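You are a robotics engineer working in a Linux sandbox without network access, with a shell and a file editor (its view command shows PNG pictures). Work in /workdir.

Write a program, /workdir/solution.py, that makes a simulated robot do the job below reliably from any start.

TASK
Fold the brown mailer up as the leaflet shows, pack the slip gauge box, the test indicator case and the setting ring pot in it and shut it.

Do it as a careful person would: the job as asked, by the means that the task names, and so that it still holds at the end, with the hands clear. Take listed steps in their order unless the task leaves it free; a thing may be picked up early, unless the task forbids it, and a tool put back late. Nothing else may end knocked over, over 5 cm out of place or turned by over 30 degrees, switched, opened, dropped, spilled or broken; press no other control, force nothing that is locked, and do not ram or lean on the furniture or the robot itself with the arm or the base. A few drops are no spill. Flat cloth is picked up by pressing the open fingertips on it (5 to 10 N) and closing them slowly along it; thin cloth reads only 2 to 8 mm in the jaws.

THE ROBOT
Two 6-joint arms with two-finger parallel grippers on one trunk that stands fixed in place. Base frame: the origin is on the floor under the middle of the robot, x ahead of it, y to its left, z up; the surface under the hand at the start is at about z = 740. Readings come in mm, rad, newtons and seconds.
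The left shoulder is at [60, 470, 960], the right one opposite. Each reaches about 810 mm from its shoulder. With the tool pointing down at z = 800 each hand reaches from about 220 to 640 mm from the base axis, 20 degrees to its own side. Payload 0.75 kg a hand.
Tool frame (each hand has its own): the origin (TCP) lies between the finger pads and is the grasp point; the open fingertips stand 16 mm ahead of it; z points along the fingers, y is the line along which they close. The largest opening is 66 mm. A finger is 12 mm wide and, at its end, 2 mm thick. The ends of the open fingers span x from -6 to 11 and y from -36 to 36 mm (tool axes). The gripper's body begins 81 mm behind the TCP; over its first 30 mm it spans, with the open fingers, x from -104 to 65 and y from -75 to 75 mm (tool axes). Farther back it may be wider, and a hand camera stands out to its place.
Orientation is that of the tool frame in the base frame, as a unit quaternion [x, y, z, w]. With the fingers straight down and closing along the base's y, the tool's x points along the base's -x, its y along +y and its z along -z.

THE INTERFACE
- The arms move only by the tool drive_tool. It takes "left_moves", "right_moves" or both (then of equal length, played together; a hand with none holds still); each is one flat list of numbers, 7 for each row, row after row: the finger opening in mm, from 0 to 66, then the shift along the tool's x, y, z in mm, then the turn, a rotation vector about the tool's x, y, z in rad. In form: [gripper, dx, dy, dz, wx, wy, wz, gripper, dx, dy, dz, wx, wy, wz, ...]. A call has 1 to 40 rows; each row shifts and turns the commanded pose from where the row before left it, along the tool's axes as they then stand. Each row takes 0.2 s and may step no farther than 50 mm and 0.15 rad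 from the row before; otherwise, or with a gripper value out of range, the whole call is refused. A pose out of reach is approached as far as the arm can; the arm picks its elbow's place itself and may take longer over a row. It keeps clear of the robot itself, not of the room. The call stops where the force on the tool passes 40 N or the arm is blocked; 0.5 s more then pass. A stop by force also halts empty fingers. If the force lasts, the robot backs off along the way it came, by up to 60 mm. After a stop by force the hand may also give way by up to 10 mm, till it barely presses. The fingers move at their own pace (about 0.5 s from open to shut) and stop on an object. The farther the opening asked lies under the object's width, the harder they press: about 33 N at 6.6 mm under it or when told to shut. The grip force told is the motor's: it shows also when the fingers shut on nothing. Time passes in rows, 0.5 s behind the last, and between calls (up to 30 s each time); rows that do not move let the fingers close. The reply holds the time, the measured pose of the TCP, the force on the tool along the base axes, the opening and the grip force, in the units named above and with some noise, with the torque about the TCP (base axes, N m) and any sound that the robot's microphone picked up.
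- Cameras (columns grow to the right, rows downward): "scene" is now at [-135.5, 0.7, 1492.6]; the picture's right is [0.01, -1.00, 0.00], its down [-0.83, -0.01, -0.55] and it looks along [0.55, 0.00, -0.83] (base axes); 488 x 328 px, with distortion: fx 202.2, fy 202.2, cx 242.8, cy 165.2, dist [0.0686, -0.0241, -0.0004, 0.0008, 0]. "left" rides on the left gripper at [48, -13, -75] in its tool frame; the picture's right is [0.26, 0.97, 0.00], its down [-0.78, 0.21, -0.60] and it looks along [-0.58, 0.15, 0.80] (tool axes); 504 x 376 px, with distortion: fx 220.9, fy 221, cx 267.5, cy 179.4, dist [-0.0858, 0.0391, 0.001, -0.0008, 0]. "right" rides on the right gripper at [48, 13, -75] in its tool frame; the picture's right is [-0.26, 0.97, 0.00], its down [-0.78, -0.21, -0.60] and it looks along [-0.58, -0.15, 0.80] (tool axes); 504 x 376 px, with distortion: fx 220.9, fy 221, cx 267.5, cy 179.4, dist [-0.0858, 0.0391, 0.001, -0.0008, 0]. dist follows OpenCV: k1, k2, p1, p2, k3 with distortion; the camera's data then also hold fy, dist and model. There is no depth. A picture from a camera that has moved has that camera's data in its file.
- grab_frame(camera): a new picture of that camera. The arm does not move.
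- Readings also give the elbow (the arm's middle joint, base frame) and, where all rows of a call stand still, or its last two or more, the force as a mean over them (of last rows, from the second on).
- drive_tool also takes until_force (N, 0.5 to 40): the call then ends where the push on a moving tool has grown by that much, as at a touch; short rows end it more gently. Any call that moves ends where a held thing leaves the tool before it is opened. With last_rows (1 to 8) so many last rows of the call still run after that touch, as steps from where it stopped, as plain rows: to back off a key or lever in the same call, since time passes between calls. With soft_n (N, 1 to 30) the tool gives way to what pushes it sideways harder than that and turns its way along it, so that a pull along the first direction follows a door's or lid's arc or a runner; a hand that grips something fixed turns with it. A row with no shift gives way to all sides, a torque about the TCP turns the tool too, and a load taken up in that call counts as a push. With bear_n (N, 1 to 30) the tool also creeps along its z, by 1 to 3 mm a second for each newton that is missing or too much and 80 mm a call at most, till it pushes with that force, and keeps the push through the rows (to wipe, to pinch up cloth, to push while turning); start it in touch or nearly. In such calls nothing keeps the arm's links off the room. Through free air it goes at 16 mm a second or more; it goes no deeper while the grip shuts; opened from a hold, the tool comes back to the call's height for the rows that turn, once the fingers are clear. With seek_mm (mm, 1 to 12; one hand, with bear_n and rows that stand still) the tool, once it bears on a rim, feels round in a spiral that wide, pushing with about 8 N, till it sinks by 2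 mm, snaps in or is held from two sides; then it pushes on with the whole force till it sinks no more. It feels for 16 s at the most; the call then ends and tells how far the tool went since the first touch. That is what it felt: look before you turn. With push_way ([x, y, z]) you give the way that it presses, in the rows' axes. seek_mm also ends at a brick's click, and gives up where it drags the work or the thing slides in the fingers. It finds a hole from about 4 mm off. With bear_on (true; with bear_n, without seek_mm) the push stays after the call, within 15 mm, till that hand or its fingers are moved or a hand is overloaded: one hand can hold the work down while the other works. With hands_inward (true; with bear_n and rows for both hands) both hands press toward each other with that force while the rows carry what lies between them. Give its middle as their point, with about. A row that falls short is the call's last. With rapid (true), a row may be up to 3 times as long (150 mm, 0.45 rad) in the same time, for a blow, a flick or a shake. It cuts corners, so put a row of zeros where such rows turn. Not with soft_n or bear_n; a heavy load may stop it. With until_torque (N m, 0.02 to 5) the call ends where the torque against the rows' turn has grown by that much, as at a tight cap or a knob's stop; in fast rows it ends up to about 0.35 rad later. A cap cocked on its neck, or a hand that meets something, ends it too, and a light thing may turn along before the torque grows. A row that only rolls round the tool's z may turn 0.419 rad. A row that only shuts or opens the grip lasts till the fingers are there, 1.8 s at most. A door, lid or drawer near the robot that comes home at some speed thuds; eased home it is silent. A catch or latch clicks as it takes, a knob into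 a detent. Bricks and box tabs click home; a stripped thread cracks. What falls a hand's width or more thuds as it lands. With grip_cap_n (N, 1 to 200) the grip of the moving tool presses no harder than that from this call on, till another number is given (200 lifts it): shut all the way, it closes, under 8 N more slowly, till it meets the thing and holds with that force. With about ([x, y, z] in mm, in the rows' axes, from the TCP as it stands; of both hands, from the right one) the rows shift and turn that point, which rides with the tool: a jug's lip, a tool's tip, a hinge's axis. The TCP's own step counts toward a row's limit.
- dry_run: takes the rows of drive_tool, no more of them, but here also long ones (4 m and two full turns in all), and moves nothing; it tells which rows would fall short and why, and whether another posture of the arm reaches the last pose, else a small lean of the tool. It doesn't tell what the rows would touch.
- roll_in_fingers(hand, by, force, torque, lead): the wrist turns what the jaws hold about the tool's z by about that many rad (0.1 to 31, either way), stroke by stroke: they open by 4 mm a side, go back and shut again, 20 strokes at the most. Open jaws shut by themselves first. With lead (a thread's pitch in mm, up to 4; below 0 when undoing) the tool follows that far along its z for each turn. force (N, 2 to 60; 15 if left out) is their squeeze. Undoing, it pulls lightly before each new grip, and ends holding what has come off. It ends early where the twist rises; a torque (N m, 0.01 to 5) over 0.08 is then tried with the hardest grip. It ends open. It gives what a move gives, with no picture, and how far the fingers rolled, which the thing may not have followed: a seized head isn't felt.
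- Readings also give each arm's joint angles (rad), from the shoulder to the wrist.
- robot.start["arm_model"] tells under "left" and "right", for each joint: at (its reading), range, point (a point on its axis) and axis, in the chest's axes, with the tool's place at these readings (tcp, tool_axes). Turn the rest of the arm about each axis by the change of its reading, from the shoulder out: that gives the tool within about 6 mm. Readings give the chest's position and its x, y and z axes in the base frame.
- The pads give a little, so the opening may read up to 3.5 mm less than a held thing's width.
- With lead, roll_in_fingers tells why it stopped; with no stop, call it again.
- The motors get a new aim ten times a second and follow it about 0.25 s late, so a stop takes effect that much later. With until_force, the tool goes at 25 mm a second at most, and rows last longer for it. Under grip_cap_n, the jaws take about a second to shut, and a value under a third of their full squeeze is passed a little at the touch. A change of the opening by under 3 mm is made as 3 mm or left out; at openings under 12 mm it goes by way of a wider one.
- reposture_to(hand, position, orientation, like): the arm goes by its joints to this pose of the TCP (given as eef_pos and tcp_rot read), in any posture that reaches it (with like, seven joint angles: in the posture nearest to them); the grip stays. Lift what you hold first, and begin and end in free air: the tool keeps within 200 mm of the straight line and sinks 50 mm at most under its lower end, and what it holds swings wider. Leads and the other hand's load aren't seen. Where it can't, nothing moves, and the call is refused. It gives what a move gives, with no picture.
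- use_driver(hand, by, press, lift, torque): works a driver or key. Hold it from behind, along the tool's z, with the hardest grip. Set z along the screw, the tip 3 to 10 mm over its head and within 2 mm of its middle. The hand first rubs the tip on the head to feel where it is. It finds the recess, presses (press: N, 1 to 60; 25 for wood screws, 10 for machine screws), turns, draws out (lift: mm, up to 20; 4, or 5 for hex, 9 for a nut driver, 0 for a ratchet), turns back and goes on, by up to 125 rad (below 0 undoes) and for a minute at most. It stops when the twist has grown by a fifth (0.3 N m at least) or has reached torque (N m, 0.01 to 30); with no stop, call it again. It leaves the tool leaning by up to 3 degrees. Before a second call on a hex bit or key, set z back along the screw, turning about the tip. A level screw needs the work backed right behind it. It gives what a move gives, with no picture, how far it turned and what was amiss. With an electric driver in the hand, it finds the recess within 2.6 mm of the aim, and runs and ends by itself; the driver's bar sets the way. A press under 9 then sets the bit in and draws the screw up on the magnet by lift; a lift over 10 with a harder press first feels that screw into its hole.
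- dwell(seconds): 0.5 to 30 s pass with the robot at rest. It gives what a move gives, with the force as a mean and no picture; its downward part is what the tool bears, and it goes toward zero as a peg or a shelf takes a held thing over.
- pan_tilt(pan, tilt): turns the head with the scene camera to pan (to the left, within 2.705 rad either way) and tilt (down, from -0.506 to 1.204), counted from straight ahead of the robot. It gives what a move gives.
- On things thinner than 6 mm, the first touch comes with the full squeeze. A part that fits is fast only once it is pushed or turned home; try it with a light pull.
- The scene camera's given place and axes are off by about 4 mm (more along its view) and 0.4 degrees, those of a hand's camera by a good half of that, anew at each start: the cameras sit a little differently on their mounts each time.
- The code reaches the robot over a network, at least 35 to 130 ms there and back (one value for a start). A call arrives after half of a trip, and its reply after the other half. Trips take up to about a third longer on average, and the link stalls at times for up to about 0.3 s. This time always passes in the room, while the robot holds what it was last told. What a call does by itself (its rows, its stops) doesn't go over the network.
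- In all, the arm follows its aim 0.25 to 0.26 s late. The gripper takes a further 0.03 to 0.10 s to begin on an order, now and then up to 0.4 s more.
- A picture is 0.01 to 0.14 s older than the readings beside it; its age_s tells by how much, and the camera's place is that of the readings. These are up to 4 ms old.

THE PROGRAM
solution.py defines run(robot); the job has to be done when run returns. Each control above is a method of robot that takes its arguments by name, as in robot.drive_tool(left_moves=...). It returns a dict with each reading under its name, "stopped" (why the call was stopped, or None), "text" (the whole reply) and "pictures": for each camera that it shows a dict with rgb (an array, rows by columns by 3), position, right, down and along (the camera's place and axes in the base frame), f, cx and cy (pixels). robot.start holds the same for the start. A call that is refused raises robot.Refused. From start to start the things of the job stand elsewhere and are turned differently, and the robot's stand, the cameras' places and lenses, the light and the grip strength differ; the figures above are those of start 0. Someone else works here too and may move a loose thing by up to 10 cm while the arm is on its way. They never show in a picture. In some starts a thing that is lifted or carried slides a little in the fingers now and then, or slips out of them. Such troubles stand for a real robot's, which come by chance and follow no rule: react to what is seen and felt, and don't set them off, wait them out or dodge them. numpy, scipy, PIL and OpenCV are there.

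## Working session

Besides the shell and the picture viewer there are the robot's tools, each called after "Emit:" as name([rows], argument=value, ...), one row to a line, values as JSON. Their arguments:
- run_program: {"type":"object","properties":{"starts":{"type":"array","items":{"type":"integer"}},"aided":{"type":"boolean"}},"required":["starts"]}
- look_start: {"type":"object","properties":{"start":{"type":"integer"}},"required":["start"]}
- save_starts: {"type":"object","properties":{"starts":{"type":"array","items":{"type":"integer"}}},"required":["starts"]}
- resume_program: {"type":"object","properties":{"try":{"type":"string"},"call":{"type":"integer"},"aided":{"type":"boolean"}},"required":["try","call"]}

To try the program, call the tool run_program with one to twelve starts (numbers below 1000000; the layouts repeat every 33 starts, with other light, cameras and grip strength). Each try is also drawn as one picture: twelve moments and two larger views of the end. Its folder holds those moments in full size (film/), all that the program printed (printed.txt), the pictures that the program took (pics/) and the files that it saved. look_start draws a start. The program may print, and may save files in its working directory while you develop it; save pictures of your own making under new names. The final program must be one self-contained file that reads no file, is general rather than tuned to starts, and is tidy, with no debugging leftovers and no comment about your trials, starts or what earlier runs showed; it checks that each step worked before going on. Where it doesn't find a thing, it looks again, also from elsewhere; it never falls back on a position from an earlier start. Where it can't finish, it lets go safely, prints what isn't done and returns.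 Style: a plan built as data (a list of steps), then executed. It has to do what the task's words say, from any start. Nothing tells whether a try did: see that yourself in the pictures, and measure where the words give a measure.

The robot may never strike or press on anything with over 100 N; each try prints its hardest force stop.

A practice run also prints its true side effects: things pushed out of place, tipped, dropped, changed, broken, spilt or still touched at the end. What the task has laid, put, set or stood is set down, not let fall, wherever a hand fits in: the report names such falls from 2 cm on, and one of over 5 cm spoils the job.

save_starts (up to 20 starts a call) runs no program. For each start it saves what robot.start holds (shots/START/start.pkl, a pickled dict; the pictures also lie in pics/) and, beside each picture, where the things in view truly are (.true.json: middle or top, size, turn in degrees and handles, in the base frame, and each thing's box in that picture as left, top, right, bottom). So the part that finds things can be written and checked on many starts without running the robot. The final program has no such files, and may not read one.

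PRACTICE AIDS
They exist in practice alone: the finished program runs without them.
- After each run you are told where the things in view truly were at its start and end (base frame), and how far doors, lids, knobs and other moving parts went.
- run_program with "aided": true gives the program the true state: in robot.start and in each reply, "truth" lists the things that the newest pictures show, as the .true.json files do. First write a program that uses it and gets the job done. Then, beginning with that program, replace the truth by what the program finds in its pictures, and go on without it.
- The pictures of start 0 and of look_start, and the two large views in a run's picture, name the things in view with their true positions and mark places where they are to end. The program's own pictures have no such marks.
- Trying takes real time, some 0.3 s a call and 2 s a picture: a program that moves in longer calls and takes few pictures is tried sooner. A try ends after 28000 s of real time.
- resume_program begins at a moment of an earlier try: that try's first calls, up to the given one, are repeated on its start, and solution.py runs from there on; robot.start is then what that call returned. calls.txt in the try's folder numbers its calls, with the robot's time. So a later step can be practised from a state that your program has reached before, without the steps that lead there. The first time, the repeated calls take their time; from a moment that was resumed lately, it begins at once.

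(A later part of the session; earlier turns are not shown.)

```bash
cd /workdir; cat src/p3*.py src/p4*.py
```

```text
# -------------------------------------------------------------------------------------- the mailer

CARD = 3.0
SIDES = {-1: 'left', 1: 'right'}
Panel = namedtuple('Panel', 'parent point axis outline')


def mailer_panels():
    """The flat blank: each panel with its parent, its crease and its outline."""
    def across(parent, y, half):
        return Panel(parent, vec(0, y, CARD / 2), X * np.sign(y),
                     vec(*half, *((-u, v) for u, v in half[::-1] if u)))

    def along(parent, side, x, outline):
        return Panel(parent, vec(side * x, 0, CARD / 2), -side * Y, vec(*outline) * (side, 1))

    panels = {
        'base': across(None, 1, [(98, -56.5), (98, 56.5)]),
        'front': across('base', -56.5, [(0, -98.6), (7.6, -101.4), (11.3, -109.6), (95, -109.6),
                                        (95, -56.5)]),
        'back': across('base', 56.5, [(95, 56.5), (95, 109.5)]),
        'lid': across('back', 109.5, [(87, 109.5), (87, 219)]),
        'tuck': across('lid', 219, [(82, 219), (82, 246), (80, 253), (76, 259), (70, 263.2),
                                    (63, 265.2)])}
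    ear = vec((95, 59.3), (146.7, 63), (146.7, 92), (123, 105.2), (95, 107.7))
    wing = [(87, 112.7), (99, 116.2), (106, 122), (114, 130.6), (122, 142.6), (130.6, 158.6),
            (130.6, 196.9), (87, 212.4)]
    inner = [(158.2, 53.5), (208.6, 50.5), (208.6, 40), (211.2, 39), (211.2, 20), (208.6, 19)]
    for s, side in SIDES.items():
        panels.update({
            f'{side} front ear': along('front', s, 95, ear * (1, -1)),
            f'{side} back ear': along('back', s, 95, ear),
            f'{side} wing': along('lid', s, 87, wing),
            f'{side} outer': along('base', s, 98.3, [(98.3, -56.5), (151.3, -56.5), (151.3, 56.5),
                                                     (98.3, 56.5)]),
            f'{side} top': along(f'{side} outer', s, 151.3, [(151.3, -54), (158.2, -54), (158.2, 54),
                                                             (151.3, 54)]),
            f'{side} inner': along(f'{side} top', s, 158.2, inner + [(u, -v) for u, v in inner[::-1]])})
    return panels


PANELS = mailer_panels()
CREASES = list(PANELS)[1:]


def folded(angles, place=np.eye(4)):
    """Each panel's frame (in which it has the flat blank's coordinates) at given crease angles."""
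    frames = {'base': place}
    for name in CREASES:
        parent, point, axis, _ = PANELS[name]
        angle = angles.get(name, 0)
        frames[name] = frames[parent] @ hinged(point, axis, angle) if angle else frames[parent]
    return frames


def card_distance(frames, points):
    distances = []
    for name, frame in frames.items():
        p, outline = apply(inverse(frame), points), PANELS[name].outline
        distances.append(norm(p - np.clip(p, (*outline.min(0), 0), (*outline.max(0), CARD))))
    return np.min(distances, 0)


def carries(crease, panel):
    """Whether a panel turns with a crease."""
    return panel == crease or panel != 'base' and carries(crease, PANELS[panel].parent)


def rim_points():
    """Points along all outlines: the number of the panel, the place and the outward direction."""
    rows = []
    loops = [(i, panel.outline, 1) for i, panel in enumerate(PANELS.values())]
    for i, loop, sense in loops + [(0, slot, -1) for slot in SLOTS]:
        sense *= np.sign(cv2.contourArea(np.float32(loop), True))
        for a, b in zip(loop, np.roll(loop, -1, 0)):
            count, (dx, dy) = max(1, round(norm(b - a) / 6)), sense * unit(b - a)
            rows += [(i, *a + (b - a) * (k + 0.5) / count, CARD / 2, dy, -dx, 0) for k in range(count)]
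    rows = vec(*rows)
    return rows[:, 0].astype(int), rows[:, 1:4], rows[:, 4:]


def panel_map():
    """The flat blank as a picture of panel numbers, two pixels to the mm."""
    numbers = np.full((1120, 1120), -1, np.int16)
    for i, loop in [*enumerate(panel.outline for panel in PANELS.values()), *((-1, s) for s in SLOTS)]:
        cv2.fillPoly(numbers, [np.int32(np.round((loop + 280) * 2))], i)
    return numbers


SLOTS = [vec((-2.6, -11.7), (2.6, -11.7), (2.6, 11.7), (-2.6, 11.7)) + (x, y)
         for x in (-91.3, 91.3) for y in (-30, 30)]
RIM_PANELS, RIM_POINTS, RIM_NORMALS = rim_points()
PANEL_MAP = panel_map()
CARRIED = np.array([[carries(crease, panel) for panel in PANELS] for crease in CREASES])


def meetings(frames, eye, points):
    """For each panel and point, the share of the way from the eye at which the panel is met."""
    T = vec(*map(inverse, frames.values()))
    start, rays = (T[:, :3, :3] @ eye + T[:, :3, 3])[..., None], T[:, :3, :3] @ (points - eye).T
    shares = []
    for height in (0, CARD):
        share = (height - start[:, 2]) / (rays[:, 2] + 1e-9)
        u, v = (np.clip((start[:, i] + share * rays[:, i] + 280.25) * 2, 0, 1119).astype(int)
                for i in (0, 1))
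        met = (PANEL_MAP[v, u] == np.arange(len(T))[:, None]) & (share > 0)
        shares.append(np.where(met, share, np.inf))
    return np.minimum(*shares)


# ---------------------------------------------------------------------------------------- pictures

def soft(value, low, high):
    return np.clip((value - low) / (high - low), 0, 1)


def moved_by(T, change):
    """A pose shifted and turned about its own origin, both along the base's axes."""
    return pose((twist(change[3:]) @ T)[:3, :3], T[:3, 3] + change[:3])


def bench_grid(middle, half, step):
    x, y = np.mgrid[-half:half + 1e-6:step, -half:half + 1e-6:step]
    return np.stack([middle[0] + x, middle[1] + y, np.full(x.shape, BENCH)], -1)


def paint(grid, outline, value, image):
    """Fills an outline on the bench in an image that belongs to a grid."""
    cells = (outline[:, 1::-1] - grid[0, 0, 1::-1]) / (grid[1, 0, 0] - grid[0, 0, 0])
    return cv2.fillPoly(image, [np.int32(cells * 16)], value, shift=4)


class View:
    """A picture without its distortion, its camera's pose, and how unsure that is (mm, degrees)."""

    def __init__(self, picture, camera, slack):
        self.camera, self.slack = camera, np.repeat([slack[0], np.radians(slack[1])], 3)
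        self.lens = vec((picture['f'], 0, picture['cx'] - 0.5), (0, picture['fy'], picture['cy'] - 0.5),
                        (0, 0, 1))
        plain = cv2.undistort(np.float32(picture['rgb']), self.lens, vec(*picture['dist']))
        red, green, blue = cv2.split(cv2.GaussianBlur(plain, (0, 0), 0.6) + 8)
        self.light, self.tint = (red + green + blue) / 3, red - blue
        self.warmth, self.greenness = np.log(red / blue), np.log(green ** 2 / red / blue)
        self.known = np.float32(plain.any(2))
        tan = soft(self.warmth, 0.14, 0.24) * soft(abs(self.greenness - 0.1), 0.26, 0.18)
        other = np.maximum.reduce([soft(-self.warmth, 0.14, 0.24), soft(self.warmth, 0.24, 0.34),
                                   soft(self.light / np.percentile(self.light, 80), 0.64, 0.84)])
        self.card = np.float32(tan - (1 - tan) * other)     # 0 on the dark grey of the robot

    @property
    def eye(self):
        return self.camera[:3, 3]

    def pixels(self, points):
        seen = (points - self.eye) @ self.camera[:3, :3] @ self.lens.T
        return seen[..., :2] / np.maximum(seen[..., 2:], 10)

    def sample(self, image, points):
        """The values of an image at a two-dimensional array of points."""
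        return cv2.remap(image, np.float32(self.pixels(points)), None, cv2.INTER_LINEAR)

    def hide(self, points, margin):
        """Takes what lies behind a convex body for unknown."""
        hull = cv2.convexHull(np.int32(np.clip(self.pixels(points), -3000, 3000)))
        cv2.fillConvexPoly(self.known, hull, 0)
        cv2.polylines(self.known, [hull], True, 0, 2 * margin)
        self.card *= self.known

    def shadow(self, points):
        """The points of the bench that lie behind given ones."""
        return self.eye + (points - self.eye) * (self.eye[2] - BENCH) / (self.eye[2] - points[..., 2:])

    def outline(self, points):
        """The outline on the bench of what a convex body covers."""
        return cv2.convexHull(np.float32(self.shadow(points)[:, :2]))[:, 0]

    def seek(self, evidence, shapes_at, guess, distance, yaws, step):
        """The place near a guess at which shapes on the bench agree best with evidence, and how well."""
        stamps = {yaw: shapes_at(on_bench(*guess[:2], yaw)) for yaw in yaws}
        size = max(norm(shape[:, :2] - guess[:2]).max() for shapes in stamps.values() for shape, _ in shapes)
        size, distance = step * np.ceil(size / step), step * np.ceil(distance / step)
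        seen = self.sample(np.float32(evidence * self.known), bench_grid(guess, size + distance, step))
        grid, best = bench_grid(guess, size, step), (None, -np.inf)
        for yaw, shapes in stamps.items():
            stamp = np.zeros(grid.shape[:2], np.float32)
            for shape, value in shapes:
                paint(grid, shape, value, stamp)
            scores = cv2.matchTemplate(seen, stamp, cv2.TM_CCORR) / np.abs(stamp).sum()
            if scores.max() > best[1]:
                cell = vec(*np.unravel_index(scores.argmax(), scores.shape))
                best = vec(*guess[:2] + cell * step - distance, yaw), scores.max()
        return best

    def rim(self, frames):
        """The rim points in sight: which, where, the way across the rim, and whether card is behind."""
        T = vec(*frames.values())[RIM_PANELS]
        points = np.einsum('nij,nj->ni', T[:, :3, :3], RIM_POINTS) + T[:, :3, 3]
        outward, face = np.einsum('nij,nj->ni', T[:, :3, :3], RIM_NORMALS), T[:, :3, 2]
        sight = self.eye - points
        face = -face * np.sign((sight * face).sum(1) * (sight * outward).sum(1))[:, None]
        points += face * CARD / 2
        across = unit(np.cross(sight, np.cross(face, outward)))
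        across *= np.sign((across * (outward + face)).sum(1))[:, None]
        depth = (points - self.eye) @ self.camera[:3, 2]
        across *= depth[:, None] / self.lens[0, 0]
        u, v = self.pixels(points).T
        chosen = np.flatnonzero((depth > 40) & (abs(u - self.card.shape[1] / 2) < self.card.shape[1] / 2 + 20)
                                & (abs(v - self.card.shape[0] / 2) < self.card.shape[0] / 2 + 20))
        points, across = points[chosen], across[chosen]
        beside = meetings(frames, self.eye, points + 2 * across).min(0)
        free = np.isinf(beside) | ((beside - 1) * norm(sight[chosen]) > 8)
        free &= (1 - meetings(frames, self.eye, points).min(0)) * norm(sight[chosen]) < 6
        return chosen[free], points[free], across[free], np.isfinite(beside[free])

    def profiles(self, points, across, backed, reach):
        """Pixel offsets across the rim, and for each point how much each looks like the rim."""
        steps = np.arange(-reach - 2, reach + 2.1, 0.5)
        probes = points[:, None] + steps[:, None] * across[:, None]
        card, tint, light = (self.sample(image, probes) for image in (self.card, self.tint, self.light))
        inside, outside, level = card[:, :-8] > 0.3, card[:, 8:], light[:, 4:-4] + 20
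        bare = np.where(inside & (outside < -0.3), tint[:, 3:-5] - tint[:, 5:-3], 0)
        on_card = np.where(inside & (outside > 0.3), abs(light[:, 3:-5] - light[:, 5:-3]), 0)
        seen = (np.abs(card[:, len(steps) // 2 + np.r_[-4, 4]]) > 0.3).all(1)
        return steps[4:-4], np.maximum(np.where(backed[:, None], on_card, bare), 0) / level, seen

    def misses(self, frames, reach):
        """The rim points that are found, with the way across and how many pixels off they lie."""
        chosen, points, across, backed = self.rim(frames)
        if not len(chosen):
            return chosen, points, across, np.zeros(0), 0
        steps, strength, seen = self.profiles(points, across, backed, reach)
        best = (strength * np.exp(-0.5 * (steps / reach) ** 2)).argmax(1)
        weights = strength ** 2 * (abs(steps - steps[best, None]) <= 1.5)
        found = (strength[np.arange(len(best)), best] > 0.04) & (~backed | (reach <= 4))
        misses = weights[found] @ steps / weights[found].sum(1)
        share = (abs(misses[~backed[found]]) < 1.5).sum() / max(1, (seen & ~backed | found & ~backed).sum())
        return chosen[found], points[found], across[found], misses, share


Fit = namedtuple('Fit', 'place angles cameras spread information shares count')


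def fit_rim(views, place, angles, spread, reaches):
    """Fits the mailer's place and creases, and the cameras, to the rim in the pictures.

    spread tells how unsure x, y, yaw and each crease are beforehand.
    """
    given = [view.camera for view in views]
    start = np.r_[place, [angles.get(name, 0) for name in CREASES], np.zeros(6 * len(views))]
    prior = np.diag(np.concatenate([np.maximum(spread, 1e-3), *(view.slack for view in views)]) ** -2.0)
    state, size = start.copy(), 3 + len(CREASES)
    for reach in reaches:
        frames = folded(dict(zip(CREASES, state[3:])), on_bench(*state[:3]))
        axes = vec(UP, *(frames[name][:3, :3] @ PANELS[name].axis for name in CREASES)) * np.radians(1)
        pivots = vec(frames['base'][:3, 3], *(apply(frames[name], PANELS[name].point) for name in CREASES))
        slopes, misses, shares = [], [], []
        for i, view in enumerate(views):
            own = slice(size + 6 * i, size + 6 * i + 6)
            view.camera = moved_by(given[i], state[own])
            chosen, points, across, miss, share = view.misses(frames, reach)
            per_mm = across / (across ** 2).sum(1, keepdims=True)
            slope = np.zeros((len(chosen), len(state)))
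            slope[:, :2] = per_mm[:, :2]
            slope[:, 2:size] = np.einsum('nki,ni->nk', np.cross(axes, points[:, None] - pivots), per_mm)
            slope[:, 3:size] *= CARRIED.T[RIM_PANELS[chosen]]
            slope[:, own] = -np.c_[per_mm, np.cross(points - view.eye, per_mm)]
            slopes, misses, shares = slopes + [slope], misses + [miss], shares + [share]
        slope, miss, change = np.vstack(slopes), np.concatenate(misses), np.zeros(len(state))
        for tolerance in np.geomspace(reach, max(0.7, reach / 5), 6):
            weighted = slope.T / (1 + ((miss - slope @ change) / tolerance) ** 2) / max(1.5, reach / 2) ** 2
            information = weighted @ slope
            change = np.linalg.solve(information + prior, weighted @ miss - prior @ (state - start))
        state = state + change
    cameras = []
    for view, camera, change in zip(views, given, state[size:].reshape(-1, 6)):
        view.camera = camera
        cameras.append(moved_by(camera, change))
    return Fit(state[:3], dict(zip(CREASES, state[3:])), cameras,
               np.sqrt(np.diag(np.linalg.inv(information + prior)))[:size], information, shares, len(miss))


def outlines(frames):
    return [apply(frame, np.c_[PANELS[name].outline, np.full(len(PANELS[name].outline), CARD / 2)])
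            for name, frame in frames.items()]


def seek_mailer(view, angles, guess, distance, yaws):
    def shapes_at(place):
        return [(view.shadow(outline), 1) for outline in outlines(folded(angles, place))]
    return view.seek(view.card, shapes_at, guess, distance, yaws, 5)


def block(size, grown=0, base=0):
    """Points on the edges of a box with rounded corners: length, width, height and corner radius."""
    length, width, height, radius = size
    turns = np.arange(0, 360, 90)[:, None] + np.linspace(0, 90, 4)
    middles = vec((1, 1), (-1, 1), (-1, -1), (1, -1))[:, None] * (length / 2 - radius, width / 2 - radius)
    ring = (middles + (radius + grown) * np.stack([cos(turns), sin(turns)], -1)).reshape(-1, 2)
    return np.vstack([np.c_[ring, np.full(len(ring), z)] for z in (base, base + height)])


def seek_block(view, evidence, size, base, guess, distance, yaws):
    """The place of a block that stands out from what is round it, and how clearly it does."""
    def shapes_at(place):
        return [(view.outline(apply(place, block(size, grown, base))), value)
                for grown, value in ((min(size[:2]) / 7, -1), (0, 1))]
    place, _ = view.seek(evidence, shapes_at, guess, distance, yaws, min(size[:2]) / 20)
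    near = np.arange(-6, 7, 1.5) if len(yaws) > 1 else [0]
    return view.seek(evidence, shapes_at, place, 12, place[2] + vec(*near), min(size[:2]) / 60)


def off_bench(view):
    """1 where the picture shows something that is neither bench nor card, else -1."""
    blue = view.light * np.exp(-view.warmth / 2)
    bright = soft(blue / np.median(blue[view.warmth < -0.4]), 0.8, 0.9)
    bench = soft(-view.warmth, 0.12, 0.2) * np.maximum(bright, soft(-view.warmth, 0.4, 0.5))
    return 1 - 2 * np.maximum(bench, view.card)


def camera_of(picture):
    axes = np.column_stack([picture[name] for name in ('right', 'down', 'along')])
    return pose(Rotation.from_matrix(axes).as_matrix(), picture['position'])


def cover(views, frames):
    """How much more card than other things the mailer would cover in the pictures, in square mm."""
    total, shapes = 0, outlines(frames)
    for view in views:
        mask = np.zeros(view.card.shape, np.float32)
        for shape in shapes:
            cv2.fillPoly(mask, [np.int32(np.clip(view.pixels(shape), -2000, 2000) * 16)], 1, shift=4)
        total += np.vdot(mask, view.card) * norm(view.eye - frames['base'][:3, 3]) / view.lens[0, 0]
    return total
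```

```bash
cd /workdir; cat src/p5*.py src/p8*.py src/d_dev.py
```

```text
# ---------------------------------------------------------------------------- what the robot knows

TRAY = (260, 140, 14, 12)
TRAY_FLOOR = 4
LEAFLET_WIDTH, LEAFLET_HEIGHT = 420, 270
FINGER_HULL = vec(*((x, y, z) for xs, ys, z in (((-2, 8), (0, 2), 16), ((-22, 17), (0, 22), -32),
                                                ((-31, 21), (0, 27), -55)) for x in xs for y in ys))
MAP = bench_grid((500, 0), 900, 4)
# Each: the swing from the shoulder's line, the tool's dip and roll, and the camera's distance.
SURVEY_VIEWS = ((0, 75, 0, 340), (-40, 60, -70, 330), (0, 88, -130, 300), (40, 60, -30, 330),
                (40, 75, 70, 280), (0, 88, 130, 300), (-40, 55, 60, 330), (-60, 65, 0, 300))
LOOK_VIEWS = ((-20, 62, 0, 330), (10, 75, 0, 350), (-40, 65, 0, 300))
ARM_SPREAD = np.r_[np.radians([0.8, 0.5, 0.5, 2.3, 1.6, 2.8]), np.full(3, 1.8), np.radians(np.full(3, 0.25))]
Sighting = namedtuple('Sighting', 'arm joints round camera weights')


def viewpoint(arm, target, swing, dip, roll, distance):
    """A pose from which the hand's camera sees a point past the fingers, or None."""
    way = target - arm.shoulder
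    for less in range(0, 50, 5):
        T = aim(ZERO, np.degrees(np.arctan2(way[1], way[0])) + swing * arm.side * (1 - less / 60),
                dip - less, roll * arm.side)
        ray = T[:3, :3] @ unit(vec(-0.245, 0.06 * arm.side, 0.966))
        T = shifted(T, target - distance * ray - apply(T, arm.lens_mount[:3, 3]))
        q = arm.solve(T)
        if arm.margin(q) > 0.1 and q[2] > 0.75 and T[2, 3] > BENCH + 110 and q[4] > 0.25:
            return T
    return None


def on_map(image, points):
    cells = (points[..., :2] - MAP[0, 0, :2]) / 4
    return ndimage.map_coordinates(image, np.moveaxis(cells, -1, 0), order=1, mode='nearest')


def distance_map(taken):
    return 4 * (ndimage.distance_transform_edt(~taken) - ndimage.distance_transform_edt(taken))


def footprint(shapes):
    image = np.zeros(MAP.shape[:2], np.uint8)
    for shape in shapes:
        paint(MAP, shape, 1, image)
    return image > 0


class Job:
    """The robot with what it knows of the bench and the things on it."""

    def __init__(self, robot):
        self.rig = Rig(robot)
        self.left, self.right = self.arms = self.rig.arms
        self.angles = dict.fromkeys(CREASES, 0.0)
        self.creased = set()            # the creases that have been worked on
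        self.head_error = np.zeros(6)
        self.sightings, self.rounds = [], []
        self.leaflet = self.tray = self.tray_home = self.tray_away = None
        self.clutter = self.support = None      # maps of the distance from things and from the bench's edge
        self.notes = set()              # what was felt or heard to be done
        self.attempt = 0

    @property
    def place(self):
        return place_of(self.rig.frame)

    @place.setter
    def place(self, place):
        self.rig.frame = on_bench(*place)

    def local(self, T):
        return inverse(self.rig.frame) @ T

    def frames(self, **angles):
        return folded({**self.angles, **angles})

    def mailer_distance(self, points):
        return card_distance(folded(self.angles, self.rig.frame), points)

    def leaflet_distance(self, points):
        p = apply(inverse(on_bench(*self.leaflet)), points)
        p[..., 0] -= 0.2 * np.clip(p[..., 2], 0, LEAFLET_HEIGHT)
        return norm(p - np.clip(p, (0, -LEAFLET_WIDTH / 2, 0), (200, LEAFLET_WIDTH / 2, LEAFLET_HEIGHT)))

    def depth(self, y):
        """How far ahead the leaflet's foot is at a given y."""
        return self.leaflet[0] - (y - self.leaflet[1]) * np.tan(np.radians(self.leaflet[2]))

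    def view(self, arm=None):
        """A new picture from a hand's camera, or else from the head's."""
        name = arm.name if arm else 'scene'
        picture = self.rig.call('grab_frame', camera=name)['pictures'][name]
        if not arm:
            return View(picture, moved_by(camera_of(picture), self.head_error), (2, 0.2))
        joints = arm.solve(camera_of(picture) @ inverse(arm.lens_mount), arm.q)
        joints = arm.reading() if joints is None else joints
        hand = arm.forward(joints + arm.offsets)
        view = View(picture, hand @ arm.lens_mount @ arm.mount_error, (0.8, 0.2))
        view.joints = joints
        for k in (-1, 1):
            view.hide(apply(hand, (FINGER_HULL + Y * arm.width / 2) * (1, k, 1)), 5)
        return view

    def survey(self):
        """Finds the blank, the tray, the leaflet and the free part of the bench from the head."""
        for arm in self.arms:
            arm.jump(arm.solve(aim((330, 560 * arm.side, 1020), 15 * arm.side, 85)))
        pan, tilt = ((0, 0.88), (-0.2, 0.98), (0.2, 0.8))[self.attempt % 3]
        self.rig.call('pan_tilt', pan=pan, tilt=tilt)
        self.rig.wait(1)
        view = self.view()
        place, _ = seek_mailer(view, {}, vec(420, -150), 350, range(-180, 180, 6))
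        blank = fit_rim([view], place, {}, np.r_[20, 20, 10, np.zeros(len(CREASES))], (4, 3, 2, 2))
        other = off_bench(view)
        tray, clearness = seek_block(view, other, TRAY, 0, vec(400, 150), 260, range(0, 180, 8))
        if blank.shares[0] < 0.6 or clearness < 0.5:
            raise Setback('the blank or the tray is not in sight')

        def foot(place):
            strip = vec((0, -1, 0), (1, -1, 0), (1, 1, 0), (0, 1, 0))
            return [(apply(place, strip * (130, LEAFLET_WIDTH / 2 + 35, 0) - 30 * X), -1),
                    (apply(place, strip * (100, LEAFLET_WIDTH / 2, 0)), 1)]
        self.leaflet, _ = view.seek(other, foot, vec(720, -100), 300, range(-30, 31, 2), 5)
        blue = view.sample(np.float32(view.warmth < -0.4), MAP) > 0.5
        parts, _ = ndimage.label(ndimage.binary_opening(blue, iterations=4))
        surface = MAP[parts == np.bincount(parts[parts > 0]).argmax()]
        self.support = distance_map(~footprint([cv2.convexHull(np.float32(surface[:, :2]))[:, 0]]))
        loose = footprint([*outlines(folded({}, on_bench(*blank.place))),
                           view.outline(apply(on_bench(*tray), block(TRAY)))])
        glare = (view.light > np.percentile(view.light, 70)) & (view.warmth < 0.05)
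        things = (view.sample(np.float32(other * ~glare), MAP) > 0) & (self.support > 10)
        things = things & (distance_map(loose) > 16) | (self.leaflet_distance(MAP) == 0)
        self.clutter = distance_map(np.maximum.accumulate(things))
        self.place, self.tray, self.tray_home = blank.place, tray, tray
        self.rig.obstacles = [self.mailer_distance, self.leaflet_distance]

    def calibrate(self):
        """Shows the flat blank to both hands' cameras from many sides, and sets the arms right by it."""
        found = []
        for arm in self.arms:
            for option in SURVEY_VIEWS:
                T = viewpoint(arm, apply(self.rig.frame, 30 * Y), *option)
                try:
                    if T is None:
                        continue
                    arm.travel(self.local(T), 66)
                except Setback:
                    continue
                self.rig.wait(0.5)
                view = self.view(arm)
                view.slack = np.repeat([15, 0.045], 3)
                fit = fit_rim([view], self.place, {}, np.zeros(3 + len(CREASES)), (28, 20, 14, 9, 6, 4, 3, 3))
                if fit.shares[0] > 0.55 and fit.count > 70:
                    noise = np.linalg.inv(fit.information[-6:, -6:]) / 4 + np.diag(np.repeat([0.3, 0.0014], 3) ** 2)
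                    weights = np.linalg.cholesky(np.linalg.inv(noise)).T
                    found.append(Sighting(arm, view.joints, len(self.rounds), fit.cameras[0], weights))
                DEV.say('cal', arm.name, option, '%.2f' % fit.shares[0], fit.count)  #dev
            self.withdraw(arm)
        if len(found) < 7:
            raise Setback('the blank is hardly seen from the hands')
        self.sightings += found
        self.rounds.append(self.place)
        self.adjust()
        view = self.view()
        view.camera, view.slack = moved_by(view.camera, -self.head_error), np.repeat([6, 0.008], 3)
        better = fit_rim([view], self.place, {}, np.zeros(3 + len(CREASES)), (6, 4, 3, 2, 2)).cameras[0]
        self.head_error = np.r_[(better - view.camera)[:3, 3], turn_of(better @ inverse(view.camera))]

    def adjust(self):
        """Finds the joint offsets and camera mounts that agree best with all sightings."""
        spread = np.r_[ARM_SPREAD, ARM_SPREAD, np.tile([10, 10, 1], len(self.rounds))]

        def errors(guess):
            values = guess * spread
            for arm, own in zip(self.arms, values[:24].reshape(2, 12)):
                arm.offsets, arm.mount_error = own[:6], twist(own[9:], own[6:9])
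            places = self.rounds + values[24:].reshape(-1, 3)
            self.place, result = places[-1], [guess]
            for arm, joints, index, seen, weights in self.sightings:
                camera = (on_bench(*self.rounds[index]) @ inverse(on_bench(*places[index]))
                          @ arm.forward(joints + arm.offsets) @ arm.lens_mount @ arm.mount_error)
                result.append(weights @ np.r_[(camera - seen)[:3, 3], turn_of(camera @ inverse(seen))])
            return np.concatenate(result)
        plain = optimize.least_squares(errors, np.zeros(len(spread)), method='lm', max_nfev=150).x
        errors(optimize.least_squares(errors, plain, loss='soft_l1', f_scale=2, max_nfev=6).x)
        DEV.say('adjust', 'n %d rms %.2f' % (len(self.sightings), errors(plain)[len(spread):].std()), *(np.degrees(a.offsets) for a in self.arms), self.place - place_of(DEV.place()), loud=True)  #dev

    def withdraw(self, arm, variant=0):
        """Takes a hand to where its camera sees the mailer from its own side."""
        target = apply(self.rig.frame, (0, 20, 30))
        for option in LOOK_VIEWS[variant:] + LOOK_VIEWS[:variant]:
            for point in (target, (target + vec(400, 100 * arm.side, 770)) / 2):
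                T = viewpoint(arm, point, *option)
                if T is not None and T[1, 3] * arm.side > -130:
                    return arm.travel(self.local(T), 66)
        arm.travel(self.local(aim((330, 250 * arm.side, 1000), -40 * arm.side, 70)), 66)

    def look(self, creases=()):
        """Finds the mailer's place and crease angles anew; the given creases may be at any angle."""
        self.creased.update(creases)
        for variant in range(len(LOOK_VIEWS)):
            for arm in sorted(self.arms, key=lambda arm: -(self.rig.frame @ arm.goal)[2, 3]):
                self.withdraw(arm, variant)
            self.rig.wait(0.5)
            views = [self.view(), *map(self.view, self.arms)]
            if self.track(views, creases):
                return views
        raise Setback('the mailer cannot be made out')

    def track(self, views, creases):
        DEV.before(self, views, creases, 'look')  #dev
        spread = np.r_[10, 10, 3, [5 if name in self.creased else 0.3 for name in CREASES]]
        fit = fit_rim(views, self.place, self.angles, spread, (12, 8, 5, 3, 3))
        self.place = fit.place
        DEV.after(self, fit)  #dev
        return True

    def glance(self, arm, **angles):
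        """Makes sure from close by that the mailer still lies where it did."""
        view = self.view(arm)
        DEV.glance(self, view, angles)  #dev


# ---------------------------------------------------------------------------------------- the plan

# What is done, how it is told that it is done, the creases that it may turn, the steps that must
# still hold when it is tried, and how often it may be tried.
Step = namedtuple('Step', 'title act done creases needs tries', defaults=((), (), 4))


def named(side, *parts):
    return [f'{SIDES[side]} {part}' for part in parts]


def placing(title, site):
    return Step(title, lambda job: carry(job, site), lambda job: near(job.place, site(job), 22, 8), ['front'])


FOR_WALLS = placing('turn the box to face the robot', wall_site)
FOR_PACKING = placing('bring the box to the middle', packing_site)
FLAT = Step('slide the blank between the hands', drag_blank,
            lambda job: near(job.place, flat_site(job), 18, 6), tries=6)


def ears(s):
    creases = named(s, 'front ear', 'back ear')
    return Step(f'fold the {SIDES[s]} ears in', lambda job: fold_ears(job, s),
                lambda job: min(job.angles[name] for name in creases) > 78, ['front', 'back', *creases], [FOR_WALLS])


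def wall(s):
    return Step(f'roll the {SIDES[s]} wall and lock it', lambda job: roll_wall(job, s),
                lambda job: f'{SIDES[s]} wall' in job.notes,
                ['front', 'back', *named(s, 'outer', 'top', 'inner')], [FOR_WALLS, ears(s)], 1)


PLAN = [
    Step('find the things', Job.survey, lambda job: job.tray is not None),
    Step('get to know the arms', Job.calibrate, lambda job: len(job.rounds) > 0),
    Step('slide the tray aside', park_tray,
         lambda job: job.tray_away is not None and near(job.tray, job.tray_away, 20, 20)),
    FLAT,
    Step('get to know the arms at the site', Job.calibrate, lambda job: len(job.rounds) > 1),
    Step('break the front and back creases', open_up,
         lambda job: job.angles['front'] > 28 and job.angles['back'] > 14, ['front', 'back', 'lid'], tries=3),
    Step('stand the back wall up', raise_back, lambda job: job.angles['back'] > 80, ['back', 'lid'], tries=2),
    FOR_WALLS,
    ears(-1),
    ears(1),
    wall(1),
    wall(-1),
    FOR_PACKING,
]


class Unfinished(Exception):
    """A step has failed as often as it may."""


def back_off(job):
    """Takes the load off both hands, opens them a little and draws them back."""
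    for arm in job.arms:
        try:
            arm.rest()
            arm.move(arm.goal, grip=min(66, arm.width + 14 * (arm.width > 0.7)), settle=3)
            way = unit(np.maximum(-arm.goal[:3, 2], (-1, -1, 0.3)))
            if apply(arm.goal, TIP)[2] < 170:
                arm.move(shifted(arm.goal, 60 * way), step=15)
        except Setback as setback:
            print(f'backing off: {setback}')


def carry_out(job, step):
    for attempt in range(step.tries):
        if step.done(job):
            return
        for needed in step.needs:
            carry_out(job, needed)
        DEV.begin(job, step, attempt)  #dev
        job.attempt = attempt
        try:
            step.act(job)
        except Setback as setback:
            print(f'{step.title}: {setback}')
            DEV.trouble(job)  #dev
            back_off(job)
        if job.rounds:
            job.look(step.creases)
    if not step.done(job):
        raise Unfinished(step.title)


def run(robot):
    job = Job(robot)
    for index, step in enumerate(PLAN):
        if DEV.skip(job, index): continue  #dev
        try:
            carry_out(job, step)
        except (Setback, Unfinished) as trouble:
            back_off(job)
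            print(f'Stopped ({trouble}). Not done: ' + '; '.join(step.title for step in PLAN[index:]))
            return
    print('The mailer is folded, packed and shut.')


import pickle, time, traceback, base64, zlib
np.set_printoptions(precision=1, suppress=True, linewidth=200)
TRUE = {'front': 'front wall', 'back': 'back wall', 'lid': 'lid', 'tuck': 'tuck flap'}
for _s in ('left', 'right'):
    TRUE.update({f'{_s} {a}': f'{_s} {b}' for a, b in (('front ear', 'front ear'), ('back ear', 'back ear'), ('wing', 'lid wing'), ('outer', 'outer wall'), ('top', 'wall top'), ('inner', 'inner wall'))})
SHORT = {k: ''.join(w[0] for w in k.split()) if ' ' in k else k[0].upper() for k in TRUE}


class Dev:
    def __init__(s):
        s.n = 0; s.log = []; s.pics = []; s.truth = {}; s.fresh = []; s.t0 = time.time(); s.snaps = []; s.stamp = {}; s.lines = []; s.looks = []; s.bias = np.zeros(3); s.index = 0

    def note(s, r):
        if r.get('truth'):
            s.fresh = [t['name'].replace('brown mailer ', '') for t in r['truth']]
            for n, t in zip(s.fresh, r['truth']): s.truth[n] = t; s.stamp[n] = s.n

    def say(s, *a, loud=False):
        s.lines.append((loud, f'{s.n} ' + ' '.join(map(str, a))))

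    def called(s, rig, name, k, r):
        s.n += 1; s.note(r); s.rig = rig
        s.log.append((s.n, name, k, {a: b for a, b in r.items() if a != 'pictures'}, time.time() - s.t0, time.process_time()))
        if name == 'grab_frame' and 'pictures' in r:
            s.pics.append(dict(r['pictures'][k['camera']], cam=k['camera'], n=s.n, tag=s.tag, truth=dict(s.truth), fresh=list(s.fresh), stamp=dict(s.stamp)))
    tag = ''

    def place(s):
        t = s.truth.get('brown mailer'); return on_bench(*t['centre'][:2], t['yaw']) if t else s.rig.frame

    def angles(s, fresh=False):
        return {k: s.truth[n]['now'] for k, n in TRUE.items() if n in s.truth and (not fresh or n in s.fresh)}

    def st(s, tag, arm, tip=TIP):
        B = arm.rig.frame; P = inverse(B) @ on_bench(*place_of(s.place()) + s.bias); snd = [l for l in arm.rig.reply['text'].split('\n') if 'heard' in l]
        F = B[:3, :3].T @ vec(*arm.rig.reply[arm.name + '_wrist_force']); f = lambda v: ','.join('%.0f' % x for x in v)
        s.say(f" {tag} {arm.name[0]} {f(apply(arm.at, tip))} e{f(apply(arm.at, tip) - apply(arm.goal, tip))} F{f(F)} g{arm.width} box{f(place_of(P))} t{s.truth.get('brown mailer', {}).get('tilt')}", s.brief(s.angles(True)), *snd)

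    def brief(s, A): return ' '.join(f'{SHORT[k]}={v:.0f}' for k, v in A.items() if abs(v) > 1.5)

    def state(s, job):
        d = {k: v for k, v in vars(job).items() if k not in ('rig', 'left', 'right', 'arms', 'sightings', 'clutter', 'support')}
        return pickle.dumps(dict(job=d, frame=job.rig.frame, bias=s.bias, index=s.index, n=s.n, truth=s.truth,
            maps=[None if m is None else zlib.compress(np.packbits(m <= 0).tobytes()) for m in (job.clutter, job.support)],
            arms=[{k: v for k, v in vars(a).items() if k != 'rig'} for a in job.arms]))

    def restore(s, job, blob):
        d = pickle.loads(blob); vars(job).update(d['job']); job.rig.frame = d['frame']; s.bias = d['bias']; s.index = d['index']; s.n = d['n']; s.truth = dict(d['truth'], **s.truth)
        for a, v in zip(job.arms, d['arms']): vars(a).update(v)
        job.clutter, job.support = (distance_map(np.unpackbits(np.frombuffer(zlib.decompress(m), np.uint8))[:MAP.shape[0] * MAP.shape[1]].reshape(MAP.shape[:2]) > 0) for m in d['maps'])
        job.rig.obstacles = [job.mailer_distance, job.leaflet_distance]

    def begin(s, job, step, attempt):
        s.tag = step.title[:22]; s.say('==', step.title, attempt or '', 't=%.0f' % job.rig.reply['time_s'], loud=True); s.snaps.append((s.n, step.title, s.state(job)))

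    def skip(s, job, index):
        if index == 0:
            s.note(job.rig.robot.start); s.rig = job.rig
            if RESUME: s.restore(job, zlib.decompress(base64.b64decode(RESUME)))
        if index < s.index or index >= STOP: return True
        s.index = index

    def trouble(s, job):
        for a in job.arms: s.st('trouble', a)
        job.view(); job.view(job.left); job.view(job.right)

    def record(s, job, views, creases, kind):
        s.looks.append(dict(kind=kind, n=s.n, tag=s.tag, pics=list(range(len(s.pics) - len(views), len(s.pics))), cameras=[v.camera for v in views], slack=[v.slack for v in views],
            known=[zlib.compress(np.packbits(v.known > 0).tobytes()) for v in views], place=job.place, angles=dict(job.angles), creases=list(creases), creased=set(job.creased), notes=set(job.notes),
            true=(place_of(s.place()) + s.bias, s.angles()), truth=dict(s.truth), stamp=dict(s.stamp)))

    def before(s, job, views, creases, kind):
        if not job.creased and len(s.looks) == 0 and not RESUME: s.bias = job.place - place_of(s.place())
        s.record(job, views, creases, kind)
        if kind == 'look' and CHEAT: job.place = place_of(s.place()) + s.bias; job.angles.update(s.angles())

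    def after(s, job, fit):
        T = s.angles(); e = job.place - place_of(s.place()) - s.bias; e[2] = wrap(e[2])
        s.say('look', job.place, 'err', e, np.round(fit.shares, 2) * 100, s.brief(T), '| err', ' '.join(f'{SHORT[k]}={fit.angles[k] - v:.0f}' for k, v in T.items() if abs(fit.angles[k] - v) > 3), loud=True)

    def glance(s, job, view, angles):
        s.record(job, [view], [], 'glance')

    def save(s):
        pickle.dump(dict(log=s.log, pics=s.pics, snaps=s.snaps, lines=s.lines, looks=s.looks), open('log.pkl', 'wb'))


DEV = Dev(); RESUME = None; STOP = 99; CHEAT = True
_print = print


def print(*a):
    DEV.say('!!', *a, loud=True)


_run = run


def run(robot):
    try: _run(robot)
    except Exception: DEV.say(traceback.format_exc(), loud=True)
    finally:
        DEV.say('real %.0f s, cpu %.0f s, pics %d' % (time.time() - DEV.t0, time.process_time(), len(DEV.pics)), loud=True); DEV.save()
```

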